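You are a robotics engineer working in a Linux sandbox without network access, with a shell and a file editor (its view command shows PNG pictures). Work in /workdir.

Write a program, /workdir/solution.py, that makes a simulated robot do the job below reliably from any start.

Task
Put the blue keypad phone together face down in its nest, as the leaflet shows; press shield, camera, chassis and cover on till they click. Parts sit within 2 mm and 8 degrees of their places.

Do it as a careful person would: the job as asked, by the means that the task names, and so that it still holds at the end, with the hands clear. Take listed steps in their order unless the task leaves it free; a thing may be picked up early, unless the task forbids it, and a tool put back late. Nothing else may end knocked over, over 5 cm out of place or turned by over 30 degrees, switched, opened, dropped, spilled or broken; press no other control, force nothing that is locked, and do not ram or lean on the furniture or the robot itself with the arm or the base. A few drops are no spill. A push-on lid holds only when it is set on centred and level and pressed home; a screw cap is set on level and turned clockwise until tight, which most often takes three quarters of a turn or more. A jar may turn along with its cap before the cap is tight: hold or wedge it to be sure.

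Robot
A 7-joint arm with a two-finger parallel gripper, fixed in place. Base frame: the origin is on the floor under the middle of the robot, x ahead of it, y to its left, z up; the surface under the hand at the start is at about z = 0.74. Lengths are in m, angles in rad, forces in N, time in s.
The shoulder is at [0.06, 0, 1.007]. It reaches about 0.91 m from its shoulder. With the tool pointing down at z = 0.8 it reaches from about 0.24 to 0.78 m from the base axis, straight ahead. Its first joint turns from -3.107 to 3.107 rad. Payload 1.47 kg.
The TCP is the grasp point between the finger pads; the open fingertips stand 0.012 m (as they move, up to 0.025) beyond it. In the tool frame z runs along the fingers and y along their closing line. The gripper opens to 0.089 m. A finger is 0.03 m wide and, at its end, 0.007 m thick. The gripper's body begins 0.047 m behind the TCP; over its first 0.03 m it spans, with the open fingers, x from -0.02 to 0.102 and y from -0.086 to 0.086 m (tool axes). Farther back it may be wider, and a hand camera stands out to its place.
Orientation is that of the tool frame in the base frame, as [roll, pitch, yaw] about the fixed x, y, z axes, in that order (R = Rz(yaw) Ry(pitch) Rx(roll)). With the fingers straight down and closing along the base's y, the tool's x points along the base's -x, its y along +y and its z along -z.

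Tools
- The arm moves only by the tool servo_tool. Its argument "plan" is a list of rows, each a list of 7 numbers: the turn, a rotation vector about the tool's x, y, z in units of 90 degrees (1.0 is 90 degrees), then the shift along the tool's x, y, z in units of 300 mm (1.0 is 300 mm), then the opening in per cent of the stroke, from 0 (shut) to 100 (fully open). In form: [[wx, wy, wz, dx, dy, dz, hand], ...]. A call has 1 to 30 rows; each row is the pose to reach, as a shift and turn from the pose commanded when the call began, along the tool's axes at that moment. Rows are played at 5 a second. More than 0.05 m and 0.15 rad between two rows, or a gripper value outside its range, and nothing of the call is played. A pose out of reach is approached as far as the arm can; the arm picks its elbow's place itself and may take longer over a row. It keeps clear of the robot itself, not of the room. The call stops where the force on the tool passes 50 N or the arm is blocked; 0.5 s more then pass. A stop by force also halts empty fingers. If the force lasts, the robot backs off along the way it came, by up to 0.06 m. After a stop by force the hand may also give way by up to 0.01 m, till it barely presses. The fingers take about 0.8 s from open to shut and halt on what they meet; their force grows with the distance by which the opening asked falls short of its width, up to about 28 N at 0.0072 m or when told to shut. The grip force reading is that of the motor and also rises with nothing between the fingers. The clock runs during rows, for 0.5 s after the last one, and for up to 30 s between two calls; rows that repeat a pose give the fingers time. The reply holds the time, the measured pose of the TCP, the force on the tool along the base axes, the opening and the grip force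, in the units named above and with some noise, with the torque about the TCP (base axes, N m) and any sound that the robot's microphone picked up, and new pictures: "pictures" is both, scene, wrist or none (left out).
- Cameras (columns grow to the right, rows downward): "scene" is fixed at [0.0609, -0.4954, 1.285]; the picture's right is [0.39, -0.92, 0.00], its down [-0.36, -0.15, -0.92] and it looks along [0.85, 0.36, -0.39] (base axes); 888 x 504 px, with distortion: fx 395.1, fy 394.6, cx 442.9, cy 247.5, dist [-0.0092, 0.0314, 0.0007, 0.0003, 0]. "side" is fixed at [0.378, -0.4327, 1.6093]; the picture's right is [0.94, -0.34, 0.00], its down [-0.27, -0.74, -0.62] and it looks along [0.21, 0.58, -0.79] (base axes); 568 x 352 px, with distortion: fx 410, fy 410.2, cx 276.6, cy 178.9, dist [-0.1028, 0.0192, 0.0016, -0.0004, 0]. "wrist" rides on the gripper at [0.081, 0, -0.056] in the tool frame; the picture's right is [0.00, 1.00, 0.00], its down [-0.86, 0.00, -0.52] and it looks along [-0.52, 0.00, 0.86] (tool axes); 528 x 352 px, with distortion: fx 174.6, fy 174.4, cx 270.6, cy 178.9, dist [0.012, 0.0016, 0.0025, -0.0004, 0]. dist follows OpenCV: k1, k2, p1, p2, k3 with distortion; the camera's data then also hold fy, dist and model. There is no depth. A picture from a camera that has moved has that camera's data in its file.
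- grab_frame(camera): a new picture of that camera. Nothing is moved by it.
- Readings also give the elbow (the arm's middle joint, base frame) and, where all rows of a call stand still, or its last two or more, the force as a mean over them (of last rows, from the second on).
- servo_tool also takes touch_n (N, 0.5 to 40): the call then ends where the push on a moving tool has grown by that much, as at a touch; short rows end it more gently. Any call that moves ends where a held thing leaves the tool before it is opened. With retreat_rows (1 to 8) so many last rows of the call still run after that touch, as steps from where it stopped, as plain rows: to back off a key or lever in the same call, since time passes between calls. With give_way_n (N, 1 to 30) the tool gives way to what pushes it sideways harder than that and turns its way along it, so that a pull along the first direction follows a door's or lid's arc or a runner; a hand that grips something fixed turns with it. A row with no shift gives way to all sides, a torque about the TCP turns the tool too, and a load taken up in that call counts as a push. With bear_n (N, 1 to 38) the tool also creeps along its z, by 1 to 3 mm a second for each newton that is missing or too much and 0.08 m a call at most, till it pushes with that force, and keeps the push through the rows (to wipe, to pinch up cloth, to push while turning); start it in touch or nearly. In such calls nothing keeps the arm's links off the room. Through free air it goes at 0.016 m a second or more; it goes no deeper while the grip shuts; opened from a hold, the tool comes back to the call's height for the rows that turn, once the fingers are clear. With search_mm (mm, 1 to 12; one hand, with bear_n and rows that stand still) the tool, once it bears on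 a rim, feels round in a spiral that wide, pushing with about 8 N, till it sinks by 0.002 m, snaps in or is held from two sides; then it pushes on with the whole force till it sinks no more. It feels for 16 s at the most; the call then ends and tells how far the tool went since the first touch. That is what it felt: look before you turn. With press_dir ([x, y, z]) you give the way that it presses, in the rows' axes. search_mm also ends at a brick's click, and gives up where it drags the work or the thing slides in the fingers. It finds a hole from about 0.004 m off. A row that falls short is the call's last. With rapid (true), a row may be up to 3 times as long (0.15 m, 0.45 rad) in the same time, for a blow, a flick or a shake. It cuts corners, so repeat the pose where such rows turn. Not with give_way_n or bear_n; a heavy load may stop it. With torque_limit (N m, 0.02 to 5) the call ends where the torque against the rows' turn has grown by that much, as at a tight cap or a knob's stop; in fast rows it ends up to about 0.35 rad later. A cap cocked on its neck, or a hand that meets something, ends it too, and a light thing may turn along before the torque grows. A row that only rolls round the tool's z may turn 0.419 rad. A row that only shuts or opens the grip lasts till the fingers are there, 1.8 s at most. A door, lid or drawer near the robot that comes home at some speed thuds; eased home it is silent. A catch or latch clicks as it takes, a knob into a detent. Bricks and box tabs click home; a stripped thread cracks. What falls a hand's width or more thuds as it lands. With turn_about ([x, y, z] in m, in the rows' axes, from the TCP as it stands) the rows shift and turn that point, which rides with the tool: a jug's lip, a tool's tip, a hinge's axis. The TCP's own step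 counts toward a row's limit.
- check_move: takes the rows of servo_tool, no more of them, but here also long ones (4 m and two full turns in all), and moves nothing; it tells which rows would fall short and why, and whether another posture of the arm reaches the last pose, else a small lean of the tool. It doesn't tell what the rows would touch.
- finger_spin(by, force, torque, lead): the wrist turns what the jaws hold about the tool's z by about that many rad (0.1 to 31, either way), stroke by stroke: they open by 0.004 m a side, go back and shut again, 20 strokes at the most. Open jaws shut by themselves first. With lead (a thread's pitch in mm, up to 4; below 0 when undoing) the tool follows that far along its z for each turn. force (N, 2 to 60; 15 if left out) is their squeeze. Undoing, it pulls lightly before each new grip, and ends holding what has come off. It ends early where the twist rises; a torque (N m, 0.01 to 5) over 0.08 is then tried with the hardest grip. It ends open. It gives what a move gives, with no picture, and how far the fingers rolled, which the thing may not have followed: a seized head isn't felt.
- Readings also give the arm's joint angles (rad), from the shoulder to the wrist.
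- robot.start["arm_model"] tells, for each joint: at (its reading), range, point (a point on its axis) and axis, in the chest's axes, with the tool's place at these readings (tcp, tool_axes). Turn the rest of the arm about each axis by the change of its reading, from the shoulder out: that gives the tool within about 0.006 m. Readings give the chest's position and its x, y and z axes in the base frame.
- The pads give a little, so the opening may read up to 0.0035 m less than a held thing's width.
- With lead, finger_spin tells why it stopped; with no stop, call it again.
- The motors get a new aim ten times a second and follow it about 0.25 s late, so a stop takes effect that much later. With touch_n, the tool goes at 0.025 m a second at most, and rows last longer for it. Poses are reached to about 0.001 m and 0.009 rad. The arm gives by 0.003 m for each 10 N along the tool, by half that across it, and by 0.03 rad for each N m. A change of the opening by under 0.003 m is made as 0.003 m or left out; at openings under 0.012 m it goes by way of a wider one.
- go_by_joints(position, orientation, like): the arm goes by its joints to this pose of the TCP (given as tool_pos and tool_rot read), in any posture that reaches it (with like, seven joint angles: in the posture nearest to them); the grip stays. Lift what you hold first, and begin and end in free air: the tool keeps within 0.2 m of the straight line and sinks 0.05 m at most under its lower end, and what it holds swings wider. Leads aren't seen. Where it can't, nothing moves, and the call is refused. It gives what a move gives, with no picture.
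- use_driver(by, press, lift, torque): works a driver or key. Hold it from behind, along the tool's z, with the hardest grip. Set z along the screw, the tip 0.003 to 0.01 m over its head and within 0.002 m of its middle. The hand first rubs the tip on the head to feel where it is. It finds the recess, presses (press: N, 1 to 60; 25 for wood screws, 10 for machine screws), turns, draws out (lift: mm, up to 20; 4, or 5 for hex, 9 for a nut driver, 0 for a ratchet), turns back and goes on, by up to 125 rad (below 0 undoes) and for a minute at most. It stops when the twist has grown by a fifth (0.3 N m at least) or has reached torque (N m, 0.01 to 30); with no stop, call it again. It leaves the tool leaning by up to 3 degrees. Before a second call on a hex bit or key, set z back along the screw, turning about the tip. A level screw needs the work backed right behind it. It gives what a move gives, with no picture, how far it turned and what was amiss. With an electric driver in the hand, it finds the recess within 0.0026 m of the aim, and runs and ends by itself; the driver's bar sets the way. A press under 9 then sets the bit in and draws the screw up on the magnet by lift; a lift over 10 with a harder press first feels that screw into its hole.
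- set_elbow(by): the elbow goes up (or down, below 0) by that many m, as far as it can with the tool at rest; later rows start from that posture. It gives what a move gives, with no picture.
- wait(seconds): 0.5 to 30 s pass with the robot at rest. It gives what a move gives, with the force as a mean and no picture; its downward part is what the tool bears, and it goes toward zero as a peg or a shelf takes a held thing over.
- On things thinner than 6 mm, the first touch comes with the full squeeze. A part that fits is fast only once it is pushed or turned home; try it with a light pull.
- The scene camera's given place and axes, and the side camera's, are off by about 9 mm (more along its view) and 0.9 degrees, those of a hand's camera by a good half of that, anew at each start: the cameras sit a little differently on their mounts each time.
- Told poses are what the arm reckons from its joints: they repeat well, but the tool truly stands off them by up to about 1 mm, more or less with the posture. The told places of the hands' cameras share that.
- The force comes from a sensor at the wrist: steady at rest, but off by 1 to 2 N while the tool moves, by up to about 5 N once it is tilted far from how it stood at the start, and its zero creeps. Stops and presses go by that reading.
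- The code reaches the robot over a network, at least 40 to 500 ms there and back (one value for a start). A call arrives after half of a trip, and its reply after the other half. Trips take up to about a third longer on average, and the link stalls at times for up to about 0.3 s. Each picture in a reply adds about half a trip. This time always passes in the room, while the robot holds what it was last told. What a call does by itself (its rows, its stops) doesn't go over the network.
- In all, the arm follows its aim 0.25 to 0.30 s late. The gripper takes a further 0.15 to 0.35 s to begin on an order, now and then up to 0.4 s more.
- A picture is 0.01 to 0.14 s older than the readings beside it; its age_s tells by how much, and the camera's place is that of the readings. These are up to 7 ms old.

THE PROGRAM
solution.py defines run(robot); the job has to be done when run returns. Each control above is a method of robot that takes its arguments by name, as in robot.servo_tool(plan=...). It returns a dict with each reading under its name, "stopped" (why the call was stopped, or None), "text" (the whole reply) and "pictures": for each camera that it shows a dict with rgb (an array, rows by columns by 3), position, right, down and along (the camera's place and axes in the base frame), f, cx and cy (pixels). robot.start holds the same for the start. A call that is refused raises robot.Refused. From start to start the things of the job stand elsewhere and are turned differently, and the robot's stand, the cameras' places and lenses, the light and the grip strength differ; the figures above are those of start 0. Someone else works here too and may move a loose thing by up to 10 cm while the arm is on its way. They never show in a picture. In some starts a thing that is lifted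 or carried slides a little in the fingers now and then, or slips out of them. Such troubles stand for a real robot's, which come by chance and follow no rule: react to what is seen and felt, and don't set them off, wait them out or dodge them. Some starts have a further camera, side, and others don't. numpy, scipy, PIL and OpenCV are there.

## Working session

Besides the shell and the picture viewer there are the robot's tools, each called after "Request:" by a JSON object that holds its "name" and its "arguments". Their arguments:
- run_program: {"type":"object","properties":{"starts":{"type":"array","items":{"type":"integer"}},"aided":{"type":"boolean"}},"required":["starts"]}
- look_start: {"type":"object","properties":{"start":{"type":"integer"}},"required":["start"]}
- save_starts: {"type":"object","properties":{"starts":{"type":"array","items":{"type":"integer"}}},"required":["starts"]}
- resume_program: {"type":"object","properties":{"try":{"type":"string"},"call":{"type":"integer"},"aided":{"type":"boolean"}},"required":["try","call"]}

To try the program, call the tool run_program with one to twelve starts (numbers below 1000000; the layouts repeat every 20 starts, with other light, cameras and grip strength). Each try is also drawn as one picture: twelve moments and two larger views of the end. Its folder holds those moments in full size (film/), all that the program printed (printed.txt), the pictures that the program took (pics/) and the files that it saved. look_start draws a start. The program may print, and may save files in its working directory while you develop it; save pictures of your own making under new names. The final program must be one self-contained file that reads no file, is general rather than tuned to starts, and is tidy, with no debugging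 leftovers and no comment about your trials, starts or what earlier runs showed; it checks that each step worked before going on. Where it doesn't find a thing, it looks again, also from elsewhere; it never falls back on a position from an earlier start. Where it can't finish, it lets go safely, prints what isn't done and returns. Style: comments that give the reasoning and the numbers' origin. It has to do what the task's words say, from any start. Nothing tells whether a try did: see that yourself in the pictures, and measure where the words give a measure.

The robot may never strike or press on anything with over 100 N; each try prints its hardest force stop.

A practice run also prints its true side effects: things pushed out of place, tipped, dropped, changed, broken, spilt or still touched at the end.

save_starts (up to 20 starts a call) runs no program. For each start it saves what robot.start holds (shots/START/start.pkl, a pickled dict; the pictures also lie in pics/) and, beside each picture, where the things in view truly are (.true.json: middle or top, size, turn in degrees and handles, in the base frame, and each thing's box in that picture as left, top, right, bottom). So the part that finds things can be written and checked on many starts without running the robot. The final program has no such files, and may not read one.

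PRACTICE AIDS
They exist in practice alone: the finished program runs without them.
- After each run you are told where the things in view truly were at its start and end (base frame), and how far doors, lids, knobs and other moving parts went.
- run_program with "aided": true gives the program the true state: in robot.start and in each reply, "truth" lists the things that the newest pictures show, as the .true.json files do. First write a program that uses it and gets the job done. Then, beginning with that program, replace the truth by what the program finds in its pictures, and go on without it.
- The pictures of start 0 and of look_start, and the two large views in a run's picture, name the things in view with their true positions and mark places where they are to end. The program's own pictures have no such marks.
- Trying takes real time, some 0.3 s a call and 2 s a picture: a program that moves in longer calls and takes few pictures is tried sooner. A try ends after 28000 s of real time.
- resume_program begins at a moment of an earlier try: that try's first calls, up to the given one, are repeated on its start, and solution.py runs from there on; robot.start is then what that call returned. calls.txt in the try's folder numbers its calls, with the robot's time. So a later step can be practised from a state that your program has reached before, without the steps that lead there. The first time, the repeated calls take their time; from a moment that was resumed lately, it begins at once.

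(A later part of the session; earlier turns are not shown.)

Request:
{"name": "run_program", "arguments": {"starts": [100,101,102,103,104,105,106,107,108,109], "aided": true}}

```text
start 100: the program ran to its end; ended at 1023 s after 508 calls; force stops 0; side effects: none; picture: runs/038_start100/film.png
truly, at the start (base frame, m): blue front shell middle [0.614, 0.213, 0.756], turned -86.0 degrees; white number pad middle [0.716, -0.116, 0.755], turned -106.0 degrees; green menu pad middle [0.591, -0.007, 0.755], turned -106.0 degrees; long green board middle [0.601, 0.388, 0.754], turned -86.0 degrees; small screen module middle [0.737, -0.044, 0.754], turned -106.0 degrees; ringer speaker middle [0.571, -0.079, 0.755], turned -106.0 degrees; yellow sim card middle [0.551, -0.148, 0.753], turned -106.0 degrees; small grey battery middle [0.746, 0.23, 0.756], turned -86.0 degrees; steel board shield middle [0.695, -0.19, 0.755], turned -106.0 degrees; rear chassis middle [0.607, 0.3, 0.757], turned -86.0 degrees; blue battery cover middle [0.736, 0.36, 0.756], turned 4.0 degrees; housing rest middle [0.662, 0.304, 0.746], turned -86.0 degrees
truly, at the end (base frame, m): blue front shell middle [0.639, 0.097, 0.757], turned -90.0 degrees; white number pad middle [0.605, 0.097, 0.756], turned -90.0 degrees; green menu pad middle [0.633, 0.097, 0.756], turned -90.0 degrees; long green board middle [0.639, 0.097, 0.76], turned -90.0 degrees; small screen module middle [0.664, 0.097, 0.757], turned -90.0 degrees; ringer speaker middle [0.592, 0.097, 0.762], turned -90.0 degrees; yellow sim card middle [0.629, 0.096, 0.76], turned -90.0 degrees; small grey battery middle [0.629, 0.097, 0.765], turned -90.0 degrees; steel board shield middle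 [0.666, 0.096, 0.761], turned -90.0 degrees; rear chassis middle [0.639, 0.097, 0.761], turned -90.0 degrees; blue battery cover middle [0.639, 0.097, 0.766], turned -90.0 degrees; module rest middle [0.645, -0.101, 0.746], turned -106.0 degrees; housing rest middle [0.662, 0.304, 0.746], turned -86.0 degrees; leaflet middle [0.911, 0.125, 0.873], turned -91.0 degrees

start 101: the program ran to its end; ended at 1122 s after 540 calls; force stops 0; side effects: none; picture: runs/038_start101/film.png
truly, at the start (base frame, m): blue front shell middle [0.33, 0.544, 0.756], turned -52.0 degrees; white number pad middle [0.716, 0.377, 0.755], turned -52.0 degrees; green menu pad middle [0.554, 0.341, 0.755], turned -52.0 degrees; long green board middle [0.221, 0.682, 0.754], turned -52.0 degrees; small screen module middle [0.67, 0.437, 0.754], turned -52.0 degrees; black earpiece middle [0.61, 0.388, 0.754], turned -52.0 degrees; white torch module middle [0.675, 0.304, 0.755], turned -52.0 degrees; coin motor middle [0.707, 0.263, 0.755], turned -52.0 degrees; ringer speaker middle [0.6, 0.282, 0.755], turned -52.0 degrees; yellow sim card middle [0.644, 0.225, 0.753], turned -52.0 degrees; small grey battery middle [0.429, 0.633, 0.756], turned -52.0 degrees; steel board shield middle [0.763, 0.316, 0.755], turned -52.0 degrees; rear chassis middle [0.275, 0.613, 0.757], turned -52.0 degrees; blue battery cover middle [0.348, 0.735, 0.756], turned 38.0 degrees; module rest middle [0.662, 0.329, 0.746], turned -52.0 degrees; housing rest middle [0.318, 0.647, 0.746], turned -52.0 degrees
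truly, at the end (base frame, m): blue front shell middle [0.489, 0.485, 0.757], turned -45.0 degrees; white number pad middle [0.465, 0.462, 0.756], turned -45.0 degrees; green menu pad middle [0.485, 0.482, 0.756], turned -45.0 degrees; long green board middle [0.489, 0.485, 0.76], turned -45.0 degrees; small screen module middle [0.507, 0.503, 0.757], turned -45.0 degrees; black earpiece middle [0.525, 0.522, 0.757], turned -45.0 degrees; white torch module middle [0.533, 0.508, 0.762], turned -45.0 degrees; coin motor middle [0.512, 0.529, 0.761], turned -49.0 degrees; ringer speaker middle [0.456, 0.453, 0.762], turned -45.0 degrees; yellow sim card middle [0.483, 0.479, 0.76], turned -45.0 degrees; small grey battery middle [0.483, 0.479, 0.765], turned -45.0 degrees; steel board shield middle [0.508, 0.504, 0.761], turned -45.0 degrees; rear chassis middle [0.489, 0.485, 0.761], turned -45.0 degrees; blue battery cover middle [0.489, 0.485, 0.766], turned -45.0 degrees; module rest middle [0.662, 0.329, 0.746], turned -52.0 degrees; housing rest middle [0.318, 0.647, 0.746], turned -52.0 degrees

start 102: the program ran to its end; ended at 1070 s after 524 calls; force stops 0; side effects: none; picture: runs/038_start102/film.png
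truly, at the start (base frame, m): blue front shell middle [0.5, 0.221, 0.756], turned -81.0 degrees; white number pad middle [0.707, -0.095, 0.755], turned -78.0 degrees; green menu pad middle [0.546, -0.057, 0.755], turned -78.0 degrees; long green board middle [0.473, 0.395, 0.754], turned -81.0 degrees; small screen module middle [0.692, -0.021, 0.754], turned -78.0 degrees; black earpiece middle [0.617, -0.039, 0.754], turned -78.0 degrees; white torch module middle [0.639, -0.143, 0.755], turned -78.0 degrees; coin motor middle [0.649, -0.194, 0.755], turned -78.0 degrees; ringer speaker middle [0.561, -0.13, 0.755], turned -78.0 degrees; yellow sim card middle [0.576, -0.201, 0.753], turned -78.0 degrees; small grey battery middle [0.63, 0.249, 0.756], turned -81.0 degrees; steel board shield middle [0.723, -0.17, 0.755], turned -78.0 degrees; rear chassis middle [0.486, 0.308, 0.757], turned -81.0 degrees; blue battery cover middle [0.61, 0.377, 0.756], turned 9.0 degrees; housing rest middle [0.54, 0.316, 0.746], turned -81.0 degrees
truly, at the end (base frame, m): blue front shell middle [0.639, 0.096, 0.757], turned -90.0 degrees; white number pad middle [0.605, 0.097, 0.756], turned -90.0 degrees; green menu pad middle [0.633, 0.097, 0.756], turned -90.0 degrees; long green board middle [0.639, 0.097, 0.76], turned -90.0 degrees; small screen module middle [0.664, 0.097, 0.757], turned -90.0 degrees; black earpiece middle [0.69, 0.097, 0.757], turned -90.0 degrees; white torch module middle [0.686, 0.082, 0.762], turned -90.0 degrees; coin motor middle [0.685, 0.112, 0.761], turned -89.0 degrees; ringer speaker middle [0.592, 0.097, 0.762], turned -90.0 degrees; yellow sim card middle [0.63, 0.097, 0.76], turned -90.0 degrees; small grey battery middle [0.63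, 0.096, 0.765], turned -90.0 degrees; steel board shield middle [0.666, 0.097, 0.761], turned -90.0 degrees; rear chassis middle [0.639, 0.096, 0.761], turned -90.0 degrees; blue battery cover middle [0.639, 0.096, 0.766], turned -90.0 degrees; module rest middle [0.638, -0.114, 0.746], turned -78.0 degrees; housing rest middle [0.54, 0.316, 0.746], turned -81.0 degrees

start 103: the program ran to its end; ended at 1017 s after 530 calls; force stops 0; side effects: none; picture: runs/038_start103/film.png
truly, at the start (base frame, m): blue front shell middle [0.583, 0.22, 0.756], turned -90.0 degrees; white number pad middle [0.729, -0.087, 0.755], turned -77.0 degrees; green menu pad middle [0.567, -0.053, 0.755], turned -77.0 degrees; long green board middle [0.582, 0.396, 0.754], turned -90.0 degrees; small screen module middle [0.712, -0.014, 0.754], turned -77.0 degrees; black earpiece middle [0.637, -0.033, 0.754], turned -77.0 degrees; white torch module middle [0.661, -0.136, 0.755], turned -77.0 degrees; coin motor middle [0.673, -0.187, 0.755], turned -77.0 degrees; ringer speaker middle [0.584, -0.126, 0.755], turned -77.0 degrees; yellow sim card middle [0.6, -0.196, 0.753], turned -77.0 degrees; small grey battery middle [0.716, 0.229, 0.756], turned -90.0 degrees; steel board shield middle [0.746, -0.162, 0.755], turned -77.0 degrees; square camera middle [0.649, -0.085, 0.755], turned -77.0 degrees; rear chassis middle [0.583, 0.308, 0.757], turned -90.0 degrees; blue battery cover middle [0.716, 0.359, 0.756], turned 0.0 degrees
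truly, at the end (base frame, m): blue front shell middle [0.639, 0.097, 0.757], turned -90.0 degrees; white number pad middle [0.605, 0.097, 0.756], turned -90.0 degrees; green menu pad middle [0.633, 0.097, 0.756], turned -90.0 degrees; long green board middle [0.639, 0.097, 0.76], turned -90.0 degrees; small screen module middle [0.663, 0.097, 0.757], turned -90.0 degrees; white torch module middle [0.685, 0.082, 0.762], turned -90.0 degrees; coin motor middle [0.685, 0.112, 0.761], turned -92.0 degrees; ringer speaker middle [0.592, 0.097, 0.762], turned -89.0 degrees; yellow sim card middle [0.629, 0.097, 0.76], turned -90.0 degrees; small grey battery middle [0.63, 0.097, 0.765], turned -91.0 degrees; steel board shield middle [0.666, 0.097, 0.761], turned -91.0 degrees; square camera middle [0.686, 0.097, 0.762], turned -90.0 degrees; rear chassis middle [0.639, 0.097, 0.761], turned -90.0 degrees; blue battery cover middle [0.639, 0.097, 0.766], turned -90.0 degrees; module rest middle [0.66, -0.108, 0.746], turned -77.0 degrees; housing rest middle [0.638, 0.308, 0.746], turned -90.0 degrees

start 104: the program ran to its end; ended at 977 s after 532 calls; force stops 0; side effects: none; picture: runs/038_start104/film.png
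truly, at the start (base frame, m): blue front shell middle [0.282, 0.555, 0.756], turned -42.0 degrees; white number pad middle [0.58, 0.466, 0.755], turned -26.0 degrees; green menu pad middle [0.452, 0.361, 0.755], turned -26.0 degrees; long green board middle [0.152, 0.673, 0.754], turned -42.0 degrees; small screen module middle [0.513, 0.499, 0.754], turned -26.0 degrees; black earpiece middle [0.481, 0.428, 0.754], turned -26.0 degrees; white torch module middle [0.577, 0.382, 0.755], turned -26.0 degrees; coin motor middle [0.623, 0.36, 0.755], turned -26.0 degrees; ringer speaker middle [0.52, 0.329, 0.755], turned -26.0 degrees; yellow sim card middle [0.584, 0.297, 0.753], turned -26.0 degrees; small grey battery middle [0.366, 0.658, 0.756], turned -42.0 degrees; steel board shield middle [0.65, 0.432, 0.755], turned -26.0 degrees; square camera middle [0.529, 0.405, 0.755], turned -26.0 degrees; rear chassis middle [0.217, 0.614, 0.757], turned -42.0 degrees; blue battery cover middle [0.269, 0.746, 0.756], turned 48.0 degrees; module rest middle [0.554, 0.399, 0.746], turned -26.0 degrees
truly, at the end (base frame, m): blue front shell middle [0.418, 0.556, 0.757], turned -45.0 degrees; white number pad middle [0.395, 0.532, 0.756], turned -45.0 degrees; green menu pad middle [0.414, 0.552, 0.756], turned -45.0 degrees; long green board middle [0.418, 0.556, 0.76], turned -45.0 degrees; small screen module middle [0.436, 0.573, 0.757], turned -45.0 degrees; yellow sim card middle [0.412, 0.549, 0.76], turned -45.0 degrees; small grey battery middle [0.412, 0.549, 0.765], turned -44.0 degrees; steel board shield middle [0.437, 0.575, 0.761], turned -46.0 degrees; rear chassis middle [0.418, 0.556, 0.761], turned -45.0 degrees; blue battery cover middle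 [0.418, 0.556, 0.766], turned -45.0 degrees; module rest middle [0.554, 0.399, 0.746], turned -26.0 degrees; housing rest middle [0.254, 0.654, 0.746], turned -42.0 degrees; leaflet middle [0.602, 0.744, 0.873], turned -47.0 degrees

start 105: the program ran to its end; ended at 986 s after 529 calls; force stops 0; side effects: none; picture: runs/038_start105/film.png
truly, at the start (base frame, m): blue front shell middle [0.566, 0.183, 0.756], turned -96.0 degrees; white number pad middle [0.753, -0.127, 0.755], turned -90.0 degrees; green menu pad middle [0.603, -0.057, 0.755], turned -90.0 degrees; long green board middle [0.584, 0.358, 0.754], turned -96.0 degrees; small screen module middle [0.753, -0.052, 0.754], turned -90.0 degrees; black earpiece middle [0.676, -0.054, 0.754], turned -90.0 degrees; coin motor middle [0.675, -0.212, 0.755], turned -90.0 degrees; ringer speaker middle [0.603, -0.132, 0.755], turned -90.0 degrees; yellow sim card middle [0.602, -0.204, 0.753], turned -90.0 degrees; small grey battery middle [0.699, 0.177, 0.756], turned -96.0 degrees; steel board shield middle [0.752, -0.204, 0.755], turned -90.0 degrees; square camera middle [0.676, -0.107, 0.755], turned -90.0 degrees; rear chassis middle [0.575, 0.27, 0.757], turned -96.0 degrees; blue battery cover middle [0.713, 0.306, 0.756], turned -6.0 degrees; module rest middle [0.681, -0.132, 0.746], turned -90.0 degrees; housing rest middle [0.63, 0.264, 0.746], turned -96.0 degrees
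truly, at the end (base frame, m): blue front shell middle [0.639, 0.047, 0.757], turned -90.0 degrees; white number pad middle [0.605, 0.047, 0.756], turned -90.0 degrees; green menu pad middle [0.633, 0.047, 0.756], turned -90.0 degrees; long green board middle [0.639, 0.047, 0.76], turned -90.0 degrees; small screen module middle [0.664, 0.047, 0.757], turned -90.0 degrees; coin motor middle [0.685, 0.062, 0.761], turned -90.0 degrees; ringer speaker middle [0.592, 0.047, 0.762], turned -90.0 degrees; yellow sim card middle [0.63, 0.047, 0.76], turned -90.0 degrees; small grey battery middle [0.629, 0.047, 0.765], turned -90.0 degrees; steel board shield middle [0.666, 0.047, 0.761], turned -90.0 degrees; rear chassis middle [0.639, 0.047, 0.761], turned -90.0 degrees; blue battery cover middle [0.639, 0.047, 0.766], turned -90.0 degrees; module rest middle [0.681, -0.132, 0.746], turned -90.0 degrees; housing rest middle [0.63, 0.264, 0.746], turned -96.0 degrees; leaflet middle [0.931, 0.094, 0.873], turned -89.0 degrees

start 106: the program ran to its end; ended at 952 s after 523 calls; force stops 0; side effects: none; picture: runs/038_start106/film.png
truly, at the start (base frame, m): blue front shell middle [0.263, 0.562, 0.756], turned -65.0 degrees; white number pad middle [0.614, 0.436, 0.755], turned -35.0 degrees; green menu pad middle [0.47, 0.354, 0.755], turned -35.0 degrees; long green board middle [0.19, 0.722, 0.754], turned -65.0 degrees; small screen module middle [0.553, 0.479, 0.754], turned -35.0 degrees; black earpiece middle [0.51, 0.416, 0.754], turned -35.0 degrees; white torch module middle [0.596, 0.354, 0.755], turned -35.0 degrees; coin motor middle [0.638, 0.324, 0.755], turned -35.0 degrees; ringer speaker middle [0.531, 0.311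, 0.755], turned -35.0 degrees; yellow sim card middle [0.589, 0.269, 0.753], turned -35.0 degrees; small grey battery middle [0.381, 0.625, 0.756], turned -65.0 degrees; steel board shield middle [0.677, 0.391, 0.755], turned -35.0 degrees; square camera middle [0.553, 0.385, 0.755], turned -35.0 degrees; rear chassis middle [0.226, 0.642, 0.757], turned -65.0 degrees; blue battery cover middle [0.326, 0.743, 0.756], turned 25.0 degrees; module rest middle [0.576, 0.374, 0.746], turned -35.0 degrees
truly, at the end (base frame, m): blue front shell middle [0.454, 0.52, 0.757], turned -45.0 degrees; white number pad middle [0.43, 0.496, 0.756], turned -45.0 degrees; green menu pad middle [0.45, 0.516, 0.756], turned -45.0 degrees; long green board middle [0.454, 0.52, 0.76], turned -45.0 degrees; small screen module middle [0.472, 0.538, 0.757], turned -45.0 degrees; ringer speaker middle [0.422, 0.488, 0.762], turned -45.0 degrees; yellow sim card middle [0.448, 0.514, 0.76], turned -45.0 degrees; small grey battery middle [0.448, 0.514, 0.765], turned -45.0 degrees; steel board shield middle [0.473, 0.54, 0.761], turned -44.0 degrees; rear chassis middle [0.454, 0.52, 0.761], turned -45.0 degrees; blue battery cover middle [0.454, 0.52, 0.766], turned -45.0 degrees; module rest middle [0.576, 0.374, 0.746], turned -35.0 degrees; housing rest middle [0.276, 0.665, 0.746], turned -65.0 degrees; leaflet middle [0.595, 0.78, 0.873], turned -44.0 degrees

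start 107: the program ran to its end; ended at 1139 s after 590 calls; force stops 0; side effects: none; picture: runs/038_start107/film.png
truly, at the start (base frame, m): blue front shell middle [0.412, 0.55, 0.756], turned -38.0 degrees; white number pad middle [0.73, 0.337, 0.755], turned -56.0 degrees; green menu pad middle [0.567, 0.312, 0.755], turned -56.0 degrees; long green board middle [0.272, 0.658, 0.754], turned -38.0 degrees; small screen module middle [0.689, 0.399, 0.754], turned -56.0 degrees; black earpiece middle [0.626, 0.355, 0.754], turned -56.0 degrees; white torch module middle [0.685, 0.267, 0.755], turned -56.0 degrees; coin motor middle [0.714, 0.224, 0.755], turned -56.0 degrees; ringer speaker middle [0.609, 0.25, 0.755], turned -56.0 degrees; yellow sim card middle [0.649, 0.19, 0.753], turned -56.0 degrees; small grey battery middle [0.487, 0.66, 0.756], turned -38.0 degrees; steel board shield middle [0.773, 0.273, 0.755], turned -56.0 degrees; square camera middle [0.655, 0.311, 0.755], turned -56.0 degrees; rear chassis middle [0.342, 0.604, 0.757], turned -38.0 degrees; blue battery cover middle [0.384, 0.74, 0.756], turned 52.0 degrees
truly, at the end (base frame, m): blue front shell middle [0.524, 0.45, 0.757], turned -45.0 degrees; white number pad middle [0.5, 0.426, 0.757], turned -48.0 degrees; green menu pad middle [0.52, 0.446, 0.756], turned -45.0 degrees; long green board middle [0.523, 0.448, 0.761], turned -45.0 degrees; small screen module middle [0.542, 0.467, 0.757], turned -45.0 degrees; black earpiece middle [0.561, 0.486, 0.757], turned -45.0 degrees; white torch module middle [0.563, 0.463, 0.763], turned -61.0 degrees; coin motor middle [0.545, 0.492, 0.761], turned -33.0 degrees; ringer speaker middle [0.49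, 0.416, 0.763], turned -45.0 degrees; yellow sim card middle [0.516, 0.442, 0.761], turned -45.0 degrees; small grey battery middle [0.487, 0.66, 0.756], turned -38.0 degrees; steel board shield middle [0.542, 0.467, 0.761], turned -45.0 degrees; square camera middle [0.556, 0.481, 0.762], turned -45.0 degrees; rear chassis middle [0.524, 0.449, 0.763], turned -45.0 degrees; blue battery cover middle [0.384, 0.74, 0.756], turned 52.0 degrees; module rest middle [0.673, 0.293, 0.746], turned -56.0 degrees
Not done: the chassis does not go home. Still to be fitted: chassis, battery, cover

start 108: the program ran to its end; ended at 979 s after 512 calls; force stops 0; side effects: none; picture: runs/038_start108/film.png
truly, at the start (base frame, m): blue front shell middle [0.545, 0.129, 0.756], turned -95.0 degrees; white number pad middle [0.615, -0.21, 0.755], turned -102.0 degrees; green menu pad middle [0.483, -0.11, 0.755], turned -102.0 degrees; long green board middle [0.559, 0.305, 0.754], turned -95.0 degrees; small screen module middle [0.631, -0.137, 0.754], turned -102.0 degrees; black earpiece middle [0.555, -0.123, 0.754], turned -102.0 degrees; white torch module middle [0.533, -0.226, 0.755], turned -102.0 degrees; coin motor middle [0.522, -0.277, 0.755], turned -102.0 degrees; ringer speaker middle [0.468, -0.184, 0.755], turned -102.0 degrees; yellow sim card middle [0.453, -0.254, 0.753], turned -102.0 degrees; small grey battery middle [0.678, 0.127, 0.756], turned -95.0 degrees; steel board shield middle [0.599, -0.286, 0.755], turned -102.0 degrees; square camera middle [0.544, -0.175, 0.755], turned -102.0 degrees; rear chassis middle [0.552, 0.217, 0.757], turned -95.0 degrees; blue battery cover middle [0.689, 0.256, 0.756], turned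 -5.0 degrees; housing rest middle [0.607, 0.213, 0.746], turned -95.0 degrees
truly, at the end (base frame, m): blue front shell middle [0.639, -0.004, 0.757], turned -90.0 degrees; white number pad middle [0.605, -0.004, 0.756], turned -90.0 degrees; green menu pad middle [0.633, -0.004, 0.756], turned -90.0 degrees; long green board middle [0.639, -0.004, 0.76], turned -90.0 degrees; small screen module middle [0.663, -0.004, 0.757], turned -90.0 degrees; white torch module middle [0.685, -0.019, 0.762], turned -90.0 degrees; coin motor middle [0.686, 0.011, 0.761], turned -91.0 degrees; ringer speaker middle [0.593, -0.004, 0.762], turned -90.0 degrees; yellow sim card middle [0.629, -0.004, 0.76], turned -90.0 degrees; small grey battery middle [0.63, -0.004, 0.765], turned -89.0 degrees; steel board shield middle [0.666, -0.004, 0.761], turned -90.0 degrees; rear chassis middle [0.639, -0.004, 0.761], turned -90.0 degrees; blue battery cover middle [0.639, -0.004, 0.766], turned -90.0 degrees; module rest middle [0.544, -0.2, 0.746], turned -102.0 degrees; housing rest middle [0.607, 0.213, 0.746], turned -95.0 degrees; leaflet middle [0.917, -0.102, 0.873], turned -92.0 degrees

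start 109: the program ran to its end; ended at 1142 s after 513 calls; force stops 0; side effects: none; picture: runs/038_start109/film.png
truly, at the start (base frame, m): blue front shell middle [0.503, 0.007, 0.756], turned -83.0 degrees; white number pad middle [0.683, -0.311, 0.755], turned -82.0 degrees; green menu pad middle [0.525, -0.262, 0.755], turned -82.0 degrees; long green board middle [0.481, 0.182, 0.754], turned -83.0 degrees; small screen module middle [0.673, -0.237, 0.754], turned -82.0 degrees; black earpiece middle [0.597, -0.249, 0.754], turned -82.0 degrees; white torch module middle [0.611, -0.354, 0.755], turned -82.0 degrees; coin motor middle [0.618, -0.406, 0.755], turned -82.0 degrees; ringer speaker middle [0.535, -0.336, 0.755], turned -82.0 degrees; yellow sim card middle [0.545, -0.408, 0.753], turned -82.0 degrees; small grey battery middle [0.634, 0.032, 0.756], turned -83.0 degrees; steel board shield middle [0.693, -0.388, 0.755], turned -82.0 degrees; square camera middle [0.604, -0.302, 0.755], turned -82.0 degrees; rear chassis middle [0.492, 0.095, 0.757], turned -83.0 degrees; blue battery cover middle [0.618, 0.161, 0.756], turned 7.0 degrees; housing rest middle [0.547, 0.102, 0.746], turned -83.0 degrees
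truly, at the end (base frame, m): blue front shell middle [0.639, -0.103, 0.757], turned -90.0 degrees; white number pad middle [0.605, -0.103, 0.756], turned -90.0 degrees; green menu pad middle [0.633, -0.103, 0.756], turned -90.0 degrees; long green board middle [0.638, -0.103, 0.76], turned -90.0 degrees; small screen module middle [0.664, -0.104, 0.757], turned -90.0 degrees; black earpiece middle [0.69, -0.103, 0.757], turned -90.0 degrees; white torch module middle [0.685, -0.118, 0.762], turned -90.0 degrees; coin motor middle [0.686, -0.089, 0.761], turned -90.0 degrees; ringer speaker middle [0.592, -0.103, 0.762], turned -90.0 degrees; yellow sim card middle [0.629, -0.103, 0.76], turned -90.0 degrees; small grey battery middle [0.63, -0.103, 0.765], turned -90.0 degrees; steel board shield middle [0.665, -0.103, 0.761], turned -90.0 degrees; square camera middle [0.685, -0.103, 0.762], turned -90.0 degrees; rear chassis middle [0.639, -0.103, 0.761], turned -90.0 degrees; blue battery cover middle [0.639, -0.103, 0.766], turned -90.0 degrees; housing rest middle [0.547, 0.102, 0.746], turned -83.0 degrees
```

```bash
cd /workdir && python st.py 038 | cut -c1-900; grep -n "INSTALL chassis" -B60 -A45 runs/038_start107/log.txt | cut -c1-220 | sed -n 1,20p
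```

```text
038_start100
038_start101 | screen:#188 !! rub [-1.63 -1.97 0. ] -0.28
038_start102
038_start103
038_start104 | board:#223 !! rub [ 1.48 -1.79 0. ] -1.21 | battery:#472 !! ground -4.00
038_start105
038_start106 | battery:#464 !! ground -4.00
038_start107 | chassis:#460 CLICK False | chassis:#478 CLICK False | chassis:#496 CLICK False | chassis:#514 CLICK False | chassis:#532 CLICK False | chassis:#550 CLICK False | chassis:#568 CLICK False | chassis:#587 CLICK False
038_start108
038_start109 | battery:#466 !! rub [ 0.99 -1.23 0. ] 0.41
speaker    spot>=0.81 next<=0.47 close>=0.82 slant>=0.87 seat>=0.77 whole>=0.58 off 0.52/0.95 pat -0.03..0.26 
screen     spot>=0.84 next<=0.39 close>=0.86 slant>=0.83 seat>=0.84 whole>=0.81 off 0.80/1.65 pat -0.49..0.07 
earpiece   spot>=0.82 next<=0.57 close>=0.83 slant>=0.86 seat>=0.74 whole>=0.79 off 0.48/0.96 pat -0.53..-0.09 
torch      spot>=0.83 next<=0.63 close>=0.81 slant>=0.87 seat>=0.95 whole>=0.55 off 0.30/0.67 pat -0.39..0.05 
number pad spot>=0.83 next<=0.54 close>=0.87 slant>=0.90 seat>=0.95 whole>=0.68 off 0.48/0.86 pat -0.12..0.18 
camera     spot>=0.83 next<=0.62 close>=0.76 slant>=0.85 seat>=0.53 whole>=0.55 off 0.55/1.20 pat 0.94..1.48 [8, 13, 13, 13, 13, 13, 13, 13, 18, 18]
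motor      spot>=0.57 next<=0.52 close>=0.66 slant>=0.34 seat>=0.90 whole>=0.54 off 0.47/0.65 pat -0.27..0.09 
chassis    spot>=0.71 next<=0.37 close>=0.77 slant>=0.78 seat>=0.56 whole>=0.71 off 0.67/2.14 pat 1.12..1.73 [23, 23, 28, 28, 28, 28, 28, 33, 33, 38, 38, 38, 38, 38, 38, 38, 38]
menu pad   spot>=0.60 next<=0.41 close>=0.62 slant>=0.63 seat>=0.91 whole>=0.62 off 0.46/0.85 pat -0.22..0.09 
SIM        spot>=0.59 next<=0.29 close>=0.76 slant>=0.78 seat>=0.78 whole>=0.60 off 0.43/0.63 pat -0.22..0.12 
battery    spot>=0.72 next<=0.51 close>=0.75 slant>=0.72 seat>=0.78 whole>=0.57 off 0.45/0.64 pat -0.41..1.30 
board      spot>=0.64 next<=0.38 close>=0.74 slant>=0.60 seat>=0.68 whole>=0.83 off 0.51/2.53 pat -0.36..1.69 
cover      spot>=0.68 next<=0.32 close>=0.57 slant>=0.60 seat>=0.48 whole>=0.64 off 1.12/2.05 pat 0.98..1.45 [18, 18, 18, 23, 23, 23, 23, 23, 28]
shield     spot>=0.63 next<=0.50 close>=0.62 slant>=0.71 seat>=0.78 whole>=0.62 off 0.27/0.63 pat 1.09..1.39 [18, 18, 18, 18, 23, 23, 23, 23, 23, 28]
shell      spot>=0.49 next<=0.42 close>=0.00 slant>=0.64 seat>=0.65 whole>=0.00 off 0.42/0.59 pat -0.03..0.34 
216-#339 grip torch 0 -7 0.00
217-#341   located 0.92 0.90 [-0.04 -0.05 -1.22 -0.    0.   -0.08] TRUE [685, 267] yaw -56.0 tilt 0 z [753, 758]
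218-#345   gripped 8.00 23.10 [-0.5  0.3 -0.5] [ 0.08  0.25  0.17 -0.03]
219-#346   in grip TRUE [685, 267] yaw -56.0 tilt 0 z [753, 758] [684.72 267.34 753.51 -56.48°]
220-#352   hover [0.24 0.06 8.36 0.01] [-0.2  0.2 -0.1]
221-#352   before release [567.30 472.98 768.05 -44.72°] 8.00 21.90
222-#357   score 0.97 [-0.01 -0.15 -0.   -0.   -0.   -0.04]
223-#357   whole 0.72 0.42 [-0.23 -0.16 -0.16] in nest [-0.4  -1.48 -0.11]
224-#357   carrier 0.72 0.33 [-0.04 -0.    0.28]
225-#357   RESULT 0.97 [ 0.24  0.   -0.14] 0.25 TRUE [568, 472] yaw -45.0 tilt 0 z [759, 764]
226-#362   PAT 0.00 0.09 [0.2 0.5 1.7]
227-#363 #### INSTALL SIM t=703 cpu=54 ['joint angles: [0.794, 1.005, -0.11, 1.012, 0.108, 1.126, 1.47]'] [-0.  0.  0. -0.  0. -0.]
228-#363 grip SIM 0 0 0.00
229-#365   whole 0.67 0.35 [-0.21  0.52 -0.31] in nest [-0.61 -0.96 -0.42]
230-#365   carrier 0.72 0.36 [0.03 0.02 0.18]
231-#365 grip SIM 0 0 0.00
232-#367 == SIM 0.78 [648.56 190.42 753.51 -56.10°] TRUE [649, 190] yaw -56.0 tilt 0 z [753, 754]
233-#367 grip SIM 0 0 0.00
234-#369   located 0.78 0.80 [ 0.01 -0.03 -0.01 -0.   -0.   -0.33] TRUE [649, 190] yaw -56.0 tilt 0 z [753, 754]
235-#374   gripped 25.00 18.10 [-0.3  0.  -0.1] [ 0.23  0.33  0.35 -0.19]
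```

```bash
cd /workdir && grep -v "spot\|nest?\|  press\|whole\|carrier\|located\|^#[0-9]* grip\|gripped\|score" runs/038_start107/log.txt | cut -c1-200 | sed -n 1,170p
```

```text
#28 X [-1.94  3.02 -4.18 -0.1  -0.41 -0.37] nest [524.12 450.31 754.51 -44.92°] [754.46 754.57] res [0.52 0.2  0.71 0.22 0.14 0.33 0.37]
#40 #### INSTALL shell t=75 cpu=36 ['joint angles: [0.309, 0.771, 0.169, 1.445, -0.017, 0.653, -0.358]'] [ 0.07 -0.68 -0.11  0.06 -0.11  0.1 ]
#42 == shell 0.72 [411.54 550.15 753.51 -37.38°] TRUE [412, 550] yaw -38.0 tilt 0 z [753, 759]
#48   in grip TRUE [411, 550] yaw -38.0 tilt 0 z [753, 759] [411.10 550.48 753.51 -37.54°]
#55   hover [0.01 0.07 4.66 0.13] [ 0.2  0.  -0.3]
#55   before release [524.11 450.37 759.17 -44.79°] 54.10 18.10
#60   RESULT 0.67 [-0.13  0.25 -0.37] 0.52 TRUE [525, 450] yaw -45.0 tilt 0 z [754, 760]
#65   PAT 0.20 0.00 [0.6 0.6 1.4]
#66 #### INSTALL menu pad t=154 cpu=37 ['joint angles: [0.86, 0.906, -0.14, 1.222, 0.127, 1.019, 1.501]'] [-0.  0. -0.  0. -0. -0.]
#70 == menu pad 0.69 [566.72 313.00 753.51 -56.18°] TRUE [567, 312] yaw -56.0 tilt 0 z [753, 757]
#77   in grip TRUE [567, 312] yaw -56.0 tilt 1 z [753, 758] [566.76 312.94 753.51 -56.17°]
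#84   hover [-0.22 -0.01 10.23  0.01] [-0.4 -0.1  0.3]
#84   before release [519.70 446.19 764.75 -45.02°] 41.90 6.70
#89   RESULT 0.92 [ 0.06 -0.03  0.3 ] 0.14 TRUE [520, 446] yaw -45.0 tilt 0 z [754, 758]
#94   PAT -0.12 0.10 [-0.9 -0.2  2.2]
#95 #### INSTALL number pad t=206 cpu=37 ['joint angles: [0.857, 0.784, -0.117, 1.428, 0.101, 0.937, 1.497]'] [ 0.  0.  0.  0. -0.  0.]
#99 == number pad 0.89 [730.23 338.11 753.52 -56.14°] TRUE [730, 337] yaw -56.0 tilt 0 z [753, 757]
#106   in grip TRUE [730, 338] yaw -56.0 tilt 0 z [753, 757] [729.92 338.58 753.52 -56.20°]
#112   hover [ 0.05  0.01 10.37 -0.  ] [-0.1  0.   0. ]
#112   before release [500.21 427.17 764.88 -45.06°] 41.90 8.20
#117   RESULT 0.97 [-0.02 -0.33  0.02] 0.33 TRUE [500, 427] yaw -45.0 tilt 0 z [754, 758]
#123   PAT 0.11 0.00 [-0.5  0.   1.8]
#124 #### INSTALL earpiece t=262 cpu=38 ['joint angles: [0.859, 0.691, -0.11, 1.583, 0.094, 0.878, 1.501]'] [-0.  0.  0.  0.  0. -0.]
#128 == earpiece 0.88 [625.70 355.68 753.51 -56.45°] TRUE [626, 355] yaw -56.0 tilt 0 z [753, 756]
#137   in grip TRUE [626, 355] yaw -56.0 tilt 0 z [753, 756] [625.80 355.53 753.51 -56.45°]
#147   hover [0.06 0.22 6.89 0.03] [-0.4  0.2  0.1]
#147   before release [559.93 486.88 762.58 -44.62°] 16.00 18.10
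#152   RESULT 0.93 [ 0.29  0.9  -0.41] 0.96 TRUE [561, 487] yaw -45.0 tilt 0 z [755, 758]
#157   PAT -0.35 0.06 [-0.5  0.5  2.2]
#160   RESULT 0.91 [0.11 0.38 0.02] 0.38 TRUE [561, 487] yaw -45.0 tilt 0 z [755, 758]
#160 #### INSTALL screen t=327 cpu=40 ['joint angles: [0.609, 0.62, 0.19, 1.663, -0.147, 0.869, 0.073]'] [ 0.39 -0.11 -0.14 -0.09  0.12  0.15]
#164 == screen 0.86 [688.34 400.00 753.51 -56.11°] TRUE [689, 399] yaw -56.0 tilt 0 z [753, 756]
#171   in grip TRUE [689, 400] yaw -56.0 tilt 0 z [753, 756] [688.26 400.11 753.51 -56.46°]
#176   hover [ 0.15  0.09  9.85 -0.04] [ 0.   0.4 -0.2]
#176   before release [542.14 468.82 765.63 -44.94°] 41.30 18.90
#181   RESULT 0.95 [-0.03 -0.73  0.12] 0.77 TRUE [542, 468] yaw -45.0 tilt 0 z [755, 758]
#186   PAT 0.07 0.00 [-0.3  0.3  2.1]
#189   RESULT 0.95 [-0.03 -0.36  0.43] 0.51 TRUE [542, 468] yaw -45.0 tilt 0 z [755, 758]
#189 ## recheck menu pad
#191   RESULT 0.86 [-0.04  0.74  0.17] 0.80 TRUE [520, 446] yaw -45.0 tilt 0 z [754, 758]
#191 ## recheck number pad
#193   RESULT 0.95 [-0.4  -0.03 -0.24] 0.48 TRUE [500, 427] yaw -45.0 tilt 0 z [754, 758]
#193 ## recheck earpiece
#195   RESULT 0.88 [ 0.22  0.68 -0.31] 0.73 TRUE [561, 487] yaw -45.0 tilt 0 z [755, 758]
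#195 #### INSTALL board t=388 cpu=43 ['joint angles: [0.604, 0.623, 0.195, 1.656, -0.14, 0.88, 0.068]'] [ 0.25  0.08 -0.14  0.32 -0.16  0.03]
#199 == board 0.75 [271.87 658.29 753.51 -37.54°] TRUE [272, 658] yaw -38.0 tilt 0 z [753, 756]
#207   in grip TRUE [272, 658] yaw -38.0 tilt 0 z [753, 756] [271.36 658.68 753.51 -37.80°]
#218   hover [-0.02  0.16  6.02  0.12] [-0.1  0.4  0.4]
#218   before release [523.63 450.72 764.73 -44.91°] 47.40 18.30
#223   RESULT 0.70 [-0.3   0.31  0.03] 0.32 TRUE [524, 450] yaw -45.0 tilt 0 z [758, 761]
#228   PAT 0.05 0.04 [0.4 0.6 1.5]
#233   PAT -0.14 0.04 [-0.7  0.3  2. ]
#234 #### INSTALL camera t=459 cpu=45 ['joint angles: [0.846, 0.709, -0.094, 1.55, 0.079, 0.888, 1.504]'] [ 0.  0.  0. -0. -0.  0.]
#238 == camera 0.76 [655.09 311.70 753.51 -56.64°] TRUE [655, 311] yaw -56.0 tilt 0 z [753, 758]
#245   in grip TRUE [655, 311] yaw -57.0 tilt 0 z [753, 758] [655.00 311.84 753.51 -56.70°]
#249   hover [-0.04 -0.06  6.42  0.01] [-0.2  0.8 -0.1]
#249   before release [556.89 484.26 766.11 -44.91°] 9.00 19.20
#254   RESULT 0.63 [ 0.03 -1.07  1.69] 1.20 TRUE [557, 483] yaw -46.0 tilt 0 z [761, 765]
#259   PAT 1.35 0.05 [-0.4  0.6  1.6]
#261    TEXT ['heard: snap']
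#261   CLICK True
#264   RESULT 0.53 [-0.01 -0.4   0.53] 0.44 TRUE [557, 483] yaw -45.0 tilt 0 z [759, 764]
#264 #### INSTALL shield t=513 cpu=48 ['joint angles: [0.606, 0.606, 0.194, 1.676, -0.145, 0.874, 0.079]'] [-0.01  0.62  0.16 -0.09  0.01  0.32]
#268 == shield 0.65 [773.03 273.87 753.51 -56.40°] TRUE [773, 273] yaw -56.0 tilt 0 z [753, 756]
#275   in grip TRUE [773, 273] yaw -56.0 tilt 0 z [753, 756] [773.15 273.69 753.51 -56.59°]
#289   hover [ 0.26 -0.16  6.69 -0.02] [-0.2  0.5  0.1]
#289   before release [542.46 469.61 766.38 -45.00°] 30.10 18.30
#294   RESULT 0.88 [-0.16  0.03 -0.26] 0.20 TRUE [543, 469] yaw -45.0 tilt 0 z [761, 764]
#299   PAT 1.36 0.06 [-0.1  0.3  2. ]
#304    TEXT ['heard: snap']
#304   CLICK True
#305 #### INSTALL motor t=589 cpu=50 ['joint angles: [0.852, 0.908, -0.124, 1.218, 0.113, 1.014, 1.506]'] [-0.  0. -0. -0.  0.  0.]
#309 == motor 0.84 [713.86 224.52 753.51 -54.20°] TRUE [714, 224] yaw -56.0 tilt 0 z [753, 757]
#318   in grip TRUE [714, 224] yaw -56.0 tilt 0 z [753, 757] [713.73 224.43 753.51 -54.27°]
#324   hover [ 0.17 -0.03  8.07  0.01] [-0.3  0.5 -0.2]
#324   before release [546.24 494.02 767.80 -44.58°] 9.60 18.50
#329   RESULT 0.92 [0.52 0.47 0.07] 0.52 TRUE [547, 493] yaw -42.0 tilt 0 z [759, 763]
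#334   PAT 0.15 0.07 [-0.3  0.5  1.7]
#335 #### INSTALL torch t=644 cpu=52 ['joint angles: [0.864, 1.007, -0.103, 1.011, 0.096, 1.129, 1.546]'] [ 0. -0.  0.  0. -0. -0.]
#339 == torch 0.82 [684.64 267.29 753.51 -56.50°] TRUE [685, 267] yaw -56.0 tilt 0 z [753, 758]
#346   in grip TRUE [685, 267] yaw -56.0 tilt 0 z [753, 758] [684.72 267.34 753.51 -56.48°]
#352   hover [0.24 0.06 8.36 0.01] [-0.2  0.2 -0.1]
#352   before release [567.30 472.98 768.05 -44.72°] 8.00 21.90
#357   RESULT 0.97 [ 0.24  0.   -0.14] 0.25 TRUE [568, 472] yaw -45.0 tilt 0 z [759, 764]
#362   PAT 0.00 0.09 [0.2 0.5 1.7]
#363 #### INSTALL SIM t=703 cpu=54 ['joint angles: [0.794, 1.005, -0.11, 1.012, 0.108, 1.126, 1.47]'] [-0.  0.  0. -0.  0. -0.]
#367 == SIM 0.78 [648.56 190.42 753.51 -56.10°] TRUE [649, 190] yaw -56.0 tilt 0 z [753, 754]
#375   in grip TRUE [648, 190] yaw -56.0 tilt 0 z [753, 754] [648.41 190.65 753.51 -56.34°]
#378   hover [-0.03 -0.05  6.25  0.04] [-0.4  0.3  0. ]
#378   before release [516.65 444.06 765.97 -44.96°] 25.00 17.90
#383   RESULT 0.82 [ 0.47  0.3  -0.  ] 0.47 TRUE [518, 443] yaw -45.0 tilt 0 z [759, 760]
#388   PAT 0.11 0.07 [-0.5 -0.1  1.3]
#389 #### INSTALL speaker t=754 cpu=56 ['joint angles: [0.853, 0.764, -0.108, 1.452, 0.093, 0.927, 1.503]'] [-0.  0.  0. -0.  0.  0.]
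#393 == speaker 0.86 [608.45 250.25 753.51 -56.21°] TRUE [609, 250] yaw -56.0 tilt 0 z [753, 757]
#399   in grip TRUE [608, 250] yaw -56.0 tilt 0 z [753, 758] [608.37 250.37 753.51 -56.32°]
#404   hover [0.01 0.07 7.16 0.04] [-0.6  0.6 -0.4]
#404   before release [490.55 418.16 766.89 -44.91°] 22.10 17.60
#409   RESULT 0.89 [ 0.35 -0.2   0.39] 0.40 TRUE [491, 417] yaw -45.0 tilt 0 z [759, 764]
#414   PAT 0.13 0.09 [-0.3  0.3  1.9]
#415 ## recheck motor
#417   RESULT 0.91 [ 0.54 -0.3  -0.58] 0.59 TRUE [546, 493] yaw -42.0 tilt 0 z [759, 763]
#417 ## recheck torch
#419   RESULT 0.95 [ 0.39 -0.69  0.02] 0.69 TRUE [567, 472] yaw -45.0 tilt 0 z [759, 764]
#419 ## recheck SIM
#421   RESULT 0.78 [0.51 0.4  0.07] 0.52 TRUE [518, 443] yaw -45.0 tilt 0 z [759, 760]
#421 #### INSTALL chassis t=819 cpu=63 ['joint angles: [0.548, 0.443, 0.234, 1.944, -0.134, 0.766, 0.07]'] [-0.8   0.34 -0.13  0.32  0.18 -0.29]
#425 == chassis 0.79 [341.83 604.31 753.51 -37.60°] TRUE [342, 604] yaw -38.0 tilt 0 z [753, 761]
#432   in grip TRUE [342, 604] yaw -37.0 tilt 0 z [753, 761] [341.76 604.36 753.51 -37.32°]
#441   hover [0.02 0.17 3.48 0.15] [ 0.2  0.3 -0.4]
#442   set down [0.52 0.27 1.28 0.15] [0.5 0.5 0.3] True
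#442   before release [523.52 450.17 759.39 -45.02°] 54.10 18.00
#447   !! MOVED number pad* [ -0.71 -33.23   2.     0.  ] -> [ -0.   -36.77   3.     2.  ]
#447   !! MOVED board* [0. 0. 6. 0.] -> [ 0.   -2.83  7.    1.  ]
#447   !! MOVED camera* [-0.   46.67  8.    0.  ] -> [-0.71 44.55  8.    1.  ]
#447   !! MOVED shield* [ 0.   26.87  7.    0.  ] -> [-0.71 24.75  7.    1.  ]
#447   !! MOVED motor* [-14.85  45.96   7.     0.  ] -> [-16.97  36.77   9.     4.  ]
#447   !! MOVED torch* [14.85 45.96  8.    0.  ] -> [16.97 36.77  9.   14.  ]
#447   !! MOVED SIM* [ 0.71 -9.19  6.    0.  ] -> [ -0.71 -12.02   7.     1.  ]
#447   !! MOVED speaker* [ -0.   -46.67   8.     0.  ] -> [ -0.71 -48.79  10.     1.  ]
#447   RESULT 0.56 [0.02 0.49 0.23] 0.59 TRUE [524, 450] yaw -45.0 tilt 0 z [759, 768]
#453   PAT 1.84 0.11 [-0.4  0.2  2.3]
#460   CLICK False
#463   RESULT 0.59 [-0.09  0.73  0.53] 0.98 TRUE [524, 450] yaw -45.0 tilt 0 z [759, 768]
#471   PAT 1.72 0.11 [-0.7  0.4  2. ]
#478   CLICK False
#481   RESULT 0.58 [0.17 0.57 0.56] 0.84 TRUE [524, 450] yaw -45.0 tilt 0 z [759, 768]
#489   PAT 1.74 0.11 [-0.3  0.2  1.9]
#496   CLICK False
#499   RESULT 0.56 [0.14 0.53 0.38] 0.70 TRUE [524, 450] yaw -45.0 tilt 0 z [759, 768]
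#507   PAT 1.82 0.11 [-0.6  0.   1.9]
#514   CLICK False
#517   RESULT 0.57 [0.01 0.58 0.61] 0.87 TRUE [524, 450] yaw -45.0 tilt 0 z [759, 768]
#525   PAT 1.67 0.11 [-0.3  0.4  1.6]
#532   CLICK False
#535   !! MOVED motor* [-16.97  36.77   9.     4.  ] -> [-17.68  44.55   8.    12.  ]
#535   RESULT 0.58 [0.1  0.46 0.44] 0.67 TRUE [524, 450] yaw -45.0 tilt 0 z [759, 768]
#543   PAT 1.60 0.11 [-0.3  0.   2.1]
#550   CLICK False
#553   RESULT 0.66 [0.06 1.99 0.31] 2.14 TRUE [525, 451] yaw -45.0 tilt 0 z [759, 768]
#561   PAT 1.61 0.11 [-0.8  0.3  1.9]
#568   CLICK False
#571   !! MOVED number pad* [ -0.   -36.77   3.     2.  ] -> [ -0.71 -34.65   3.     2.  ]
#571   !! MOVED motor* [-17.68  44.55   8.    12.  ] -> [-15.56  45.25   7.     1.  ]
#571   RESULT 0.58 [-0.21  0.56  0.43] 0.77 TRUE [524, 450] yaw -45.0 tilt 0 z [759, 768]
#580   PAT 1.59 0.11 [-0.6  0.6  1.5]
#587   CLICK False
#590 END menupad*[0,-6,2,0]numberpad*[-1,-35,3,2]earpiece*[0,52,3,0]screen*[0,25,3,0]board*[0,-3,7,1]camera*[-1,45,8,1]shield*[-1,25,7,1]motor*[-16,45,7,1]torch*[17,37,9,14]SIM*[-1,-12,7,1]speaker*[-1
```

```bash
cd /workdir && sed -n '/INSTALL chassis/,/PAT/p' runs/038_start107/log.txt | cut -c1-220; sed -n 430,450p runs/038_start107/calls.txt | cut -c1-250; ls runs/038_start107/ runs/038_start107/film | grep -v "^ov_"; grep -h "set down" runs/038*/log.txt
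```

```text
#421 #### INSTALL chassis t=819 cpu=63 ['joint angles: [0.548, 0.443, 0.234, 1.944, -0.134, 0.766, 0.07]'] [-0.8   0.34 -0.13  0.32  0.18 -0.29]
#421 grip chassis 0 0 0.00
#423   whole 0.71 1.00 [ 0.23 -0.09  0.19] in nest [-0.51 -1.08 -0.25]
#423 grip chassis 0 0 0.00
#425 == chassis 0.79 [341.83 604.31 753.51 -37.60°] TRUE [342, 604] yaw -38.0 tilt 0 z [753, 761]
#425 grip chassis 0 0 0.00
#427   located 0.78 0.78 [-0.09 -0.05  0.24 -0.   -0.   -0.  ] TRUE [342, 604] yaw -38.0 tilt 0 z [753, 761]
#431   gripped 54.10 18.10 [0.1 0.8 1.2] [ 0.02 -0.12  0.97  0.27]
#432   in grip TRUE [342, 604] yaw -37.0 tilt 0 z [753, 761] [341.76 604.36 753.51 -37.32°]
#441   hover [0.02 0.17 3.48 0.15] [ 0.2  0.3 -0.4]
#442   set down [0.52 0.27 1.28 0.15] [0.5 0.5 0.3] True
#442   before release [523.52 450.17 759.39 -45.02°] 54.10 18.00
#447   !! MOVED number pad* [ -0.71 -33.23   2.     0.  ] -> [ -0.   -36.77   3.     2.  ]
#447   !! MOVED board* [0. 0. 6. 0.] -> [ 0.   -2.83  7.    1.  ]
#447   !! MOVED camera* [-0.   46.67  8.    0.  ] -> [-0.71 44.55  8.    1.  ]
#447   !! MOVED shield* [ 0.   26.87  7.    0.  ] -> [-0.71 24.75  7.    1.  ]
#447   !! MOVED motor* [-14.85  45.96   7.     0.  ] -> [-16.97  36.77   9.     4.  ]
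#447   !! MOVED torch* [14.85 45.96  8.    0.  ] -> [16.97 36.77  9.   14.  ]
#447   !! MOVED SIM* [ 0.71 -9.19  6.    0.  ] -> [ -0.71 -12.02   7.     1.  ]
#447   !! MOVED speaker* [ -0.   -46.67   8.     0.  ] -> [ -0.71 -48.79  10.     1.  ]
#447   score 0.56 [ 0.02  0.49  0.   -0.   -0.    0.23]
#447   RESULT 0.56 [0.02 0.49 0.23] 0.59 TRUE [524, 450] yaw -45.0 tilt 0 z [759, 768]
#453   PAT 1.84 0.11 [-0.4  0.2  2.3]
430 835.5 s servo_tool
431 837.8 s servo_tool
432 838.0 s grab_frame
433 840.2 s servo_tool
434 844.9 s servo_tool
435 846.6 s servo_tool
436 848.3 s servo_tool
437 850.0 s servo_tool
438 851.7 s servo_tool
439 853.5 s servo_tool
440 855.2 s servo_tool
441 856.9 s servo_tool
442 858.6 s servo_tool
443 860.3 s servo_tool
444 862.0 s servo_tool
445 864.0 s servo_tool
446 865.9 s servo_tool
447 866.0 s grab_frame
448 871.0 s servo_tool
449 872.7 s servo_tool
450 874.5 s servo_tool
runs/038_start107/:
calls.txt
film
film.png
log.txt
pics
printed.txt
solution.py
states.pkl
views.pkl

runs/038_start107/film:
00_0s.png
01_38s.png
02_61s.png
03_139s.png
04_198s.png
05_281s.png
06_352s.png
07_493s.png
08_679s.png
09_890s.png
10_987s.png
11_1139s.png
#426   set down [-0.16 -0.25  1.22 -0.15] [ 0.8  0.3 -0.1] True
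#490   set down [-0.16  0.18  3.22 -0.2 ] [ 0.5  0.5 -0.4] True
#444   set down [0.47 0.15 1.96 0.13] [ 0.5 -0.2  0.2] True
#523   set down [-0.2  -0.14  2.98  0.07] [ 0.2 -0.5  0.2] True
#440   set down [-0.45 -0.3   0.92  0.16] [ 0.7 -0.4  0. ] True
#508   set down [ 0.59 -0.04  3.23 -0.07] [ 0.2  0.1 -0.3] True
#449   set down [ 0.11  0.03  1.11 -0.07] [ 0.   0.4 -0.9] True
#514   set down [ 0.08  0.02  3.63 -0.2 ] [ 0.1  0.8 -0.7] True
#447   set down [ 0.02  0.23  1.33 -0.19] [ 0.  -0.2  0.7] True
#516   set down [0.33 0.24 3.5  0.37] [ 0.1 -0.6 -0.2] True
#453   set down [ 0.46 -0.05  1.92 -0.01] [0.8 0.4 0. ] True
#512   set down [ 0.15 -0.23  2.34  0.01] [0.7 0.5 0.3] True
#439   set down [-0.    0.53  1.51 -0.12] [0.5 0.4 0.9] True
#502   set down [-0.14  0.05  2.37 -0.08] [0.9 0.7 0.2] True
#442   set down [0.52 0.27 1.28 0.15] [0.5 0.5 0.3] True
#434   set down [0.25 0.22 1.31 0.08] [ 0.5 -0.4  0. ] True
#495   set down [ 0.06  0.1   4.25 -0.19] [ 0.6 -0.8  0. ] True
#424   set down [ 0.47 -0.26  1.1   0.32] [0.1 0.6 2.2] True
#496   set down [ 0.32 -0.11  4.44 -0.11] [-0.4  1.2  1.9] True
```

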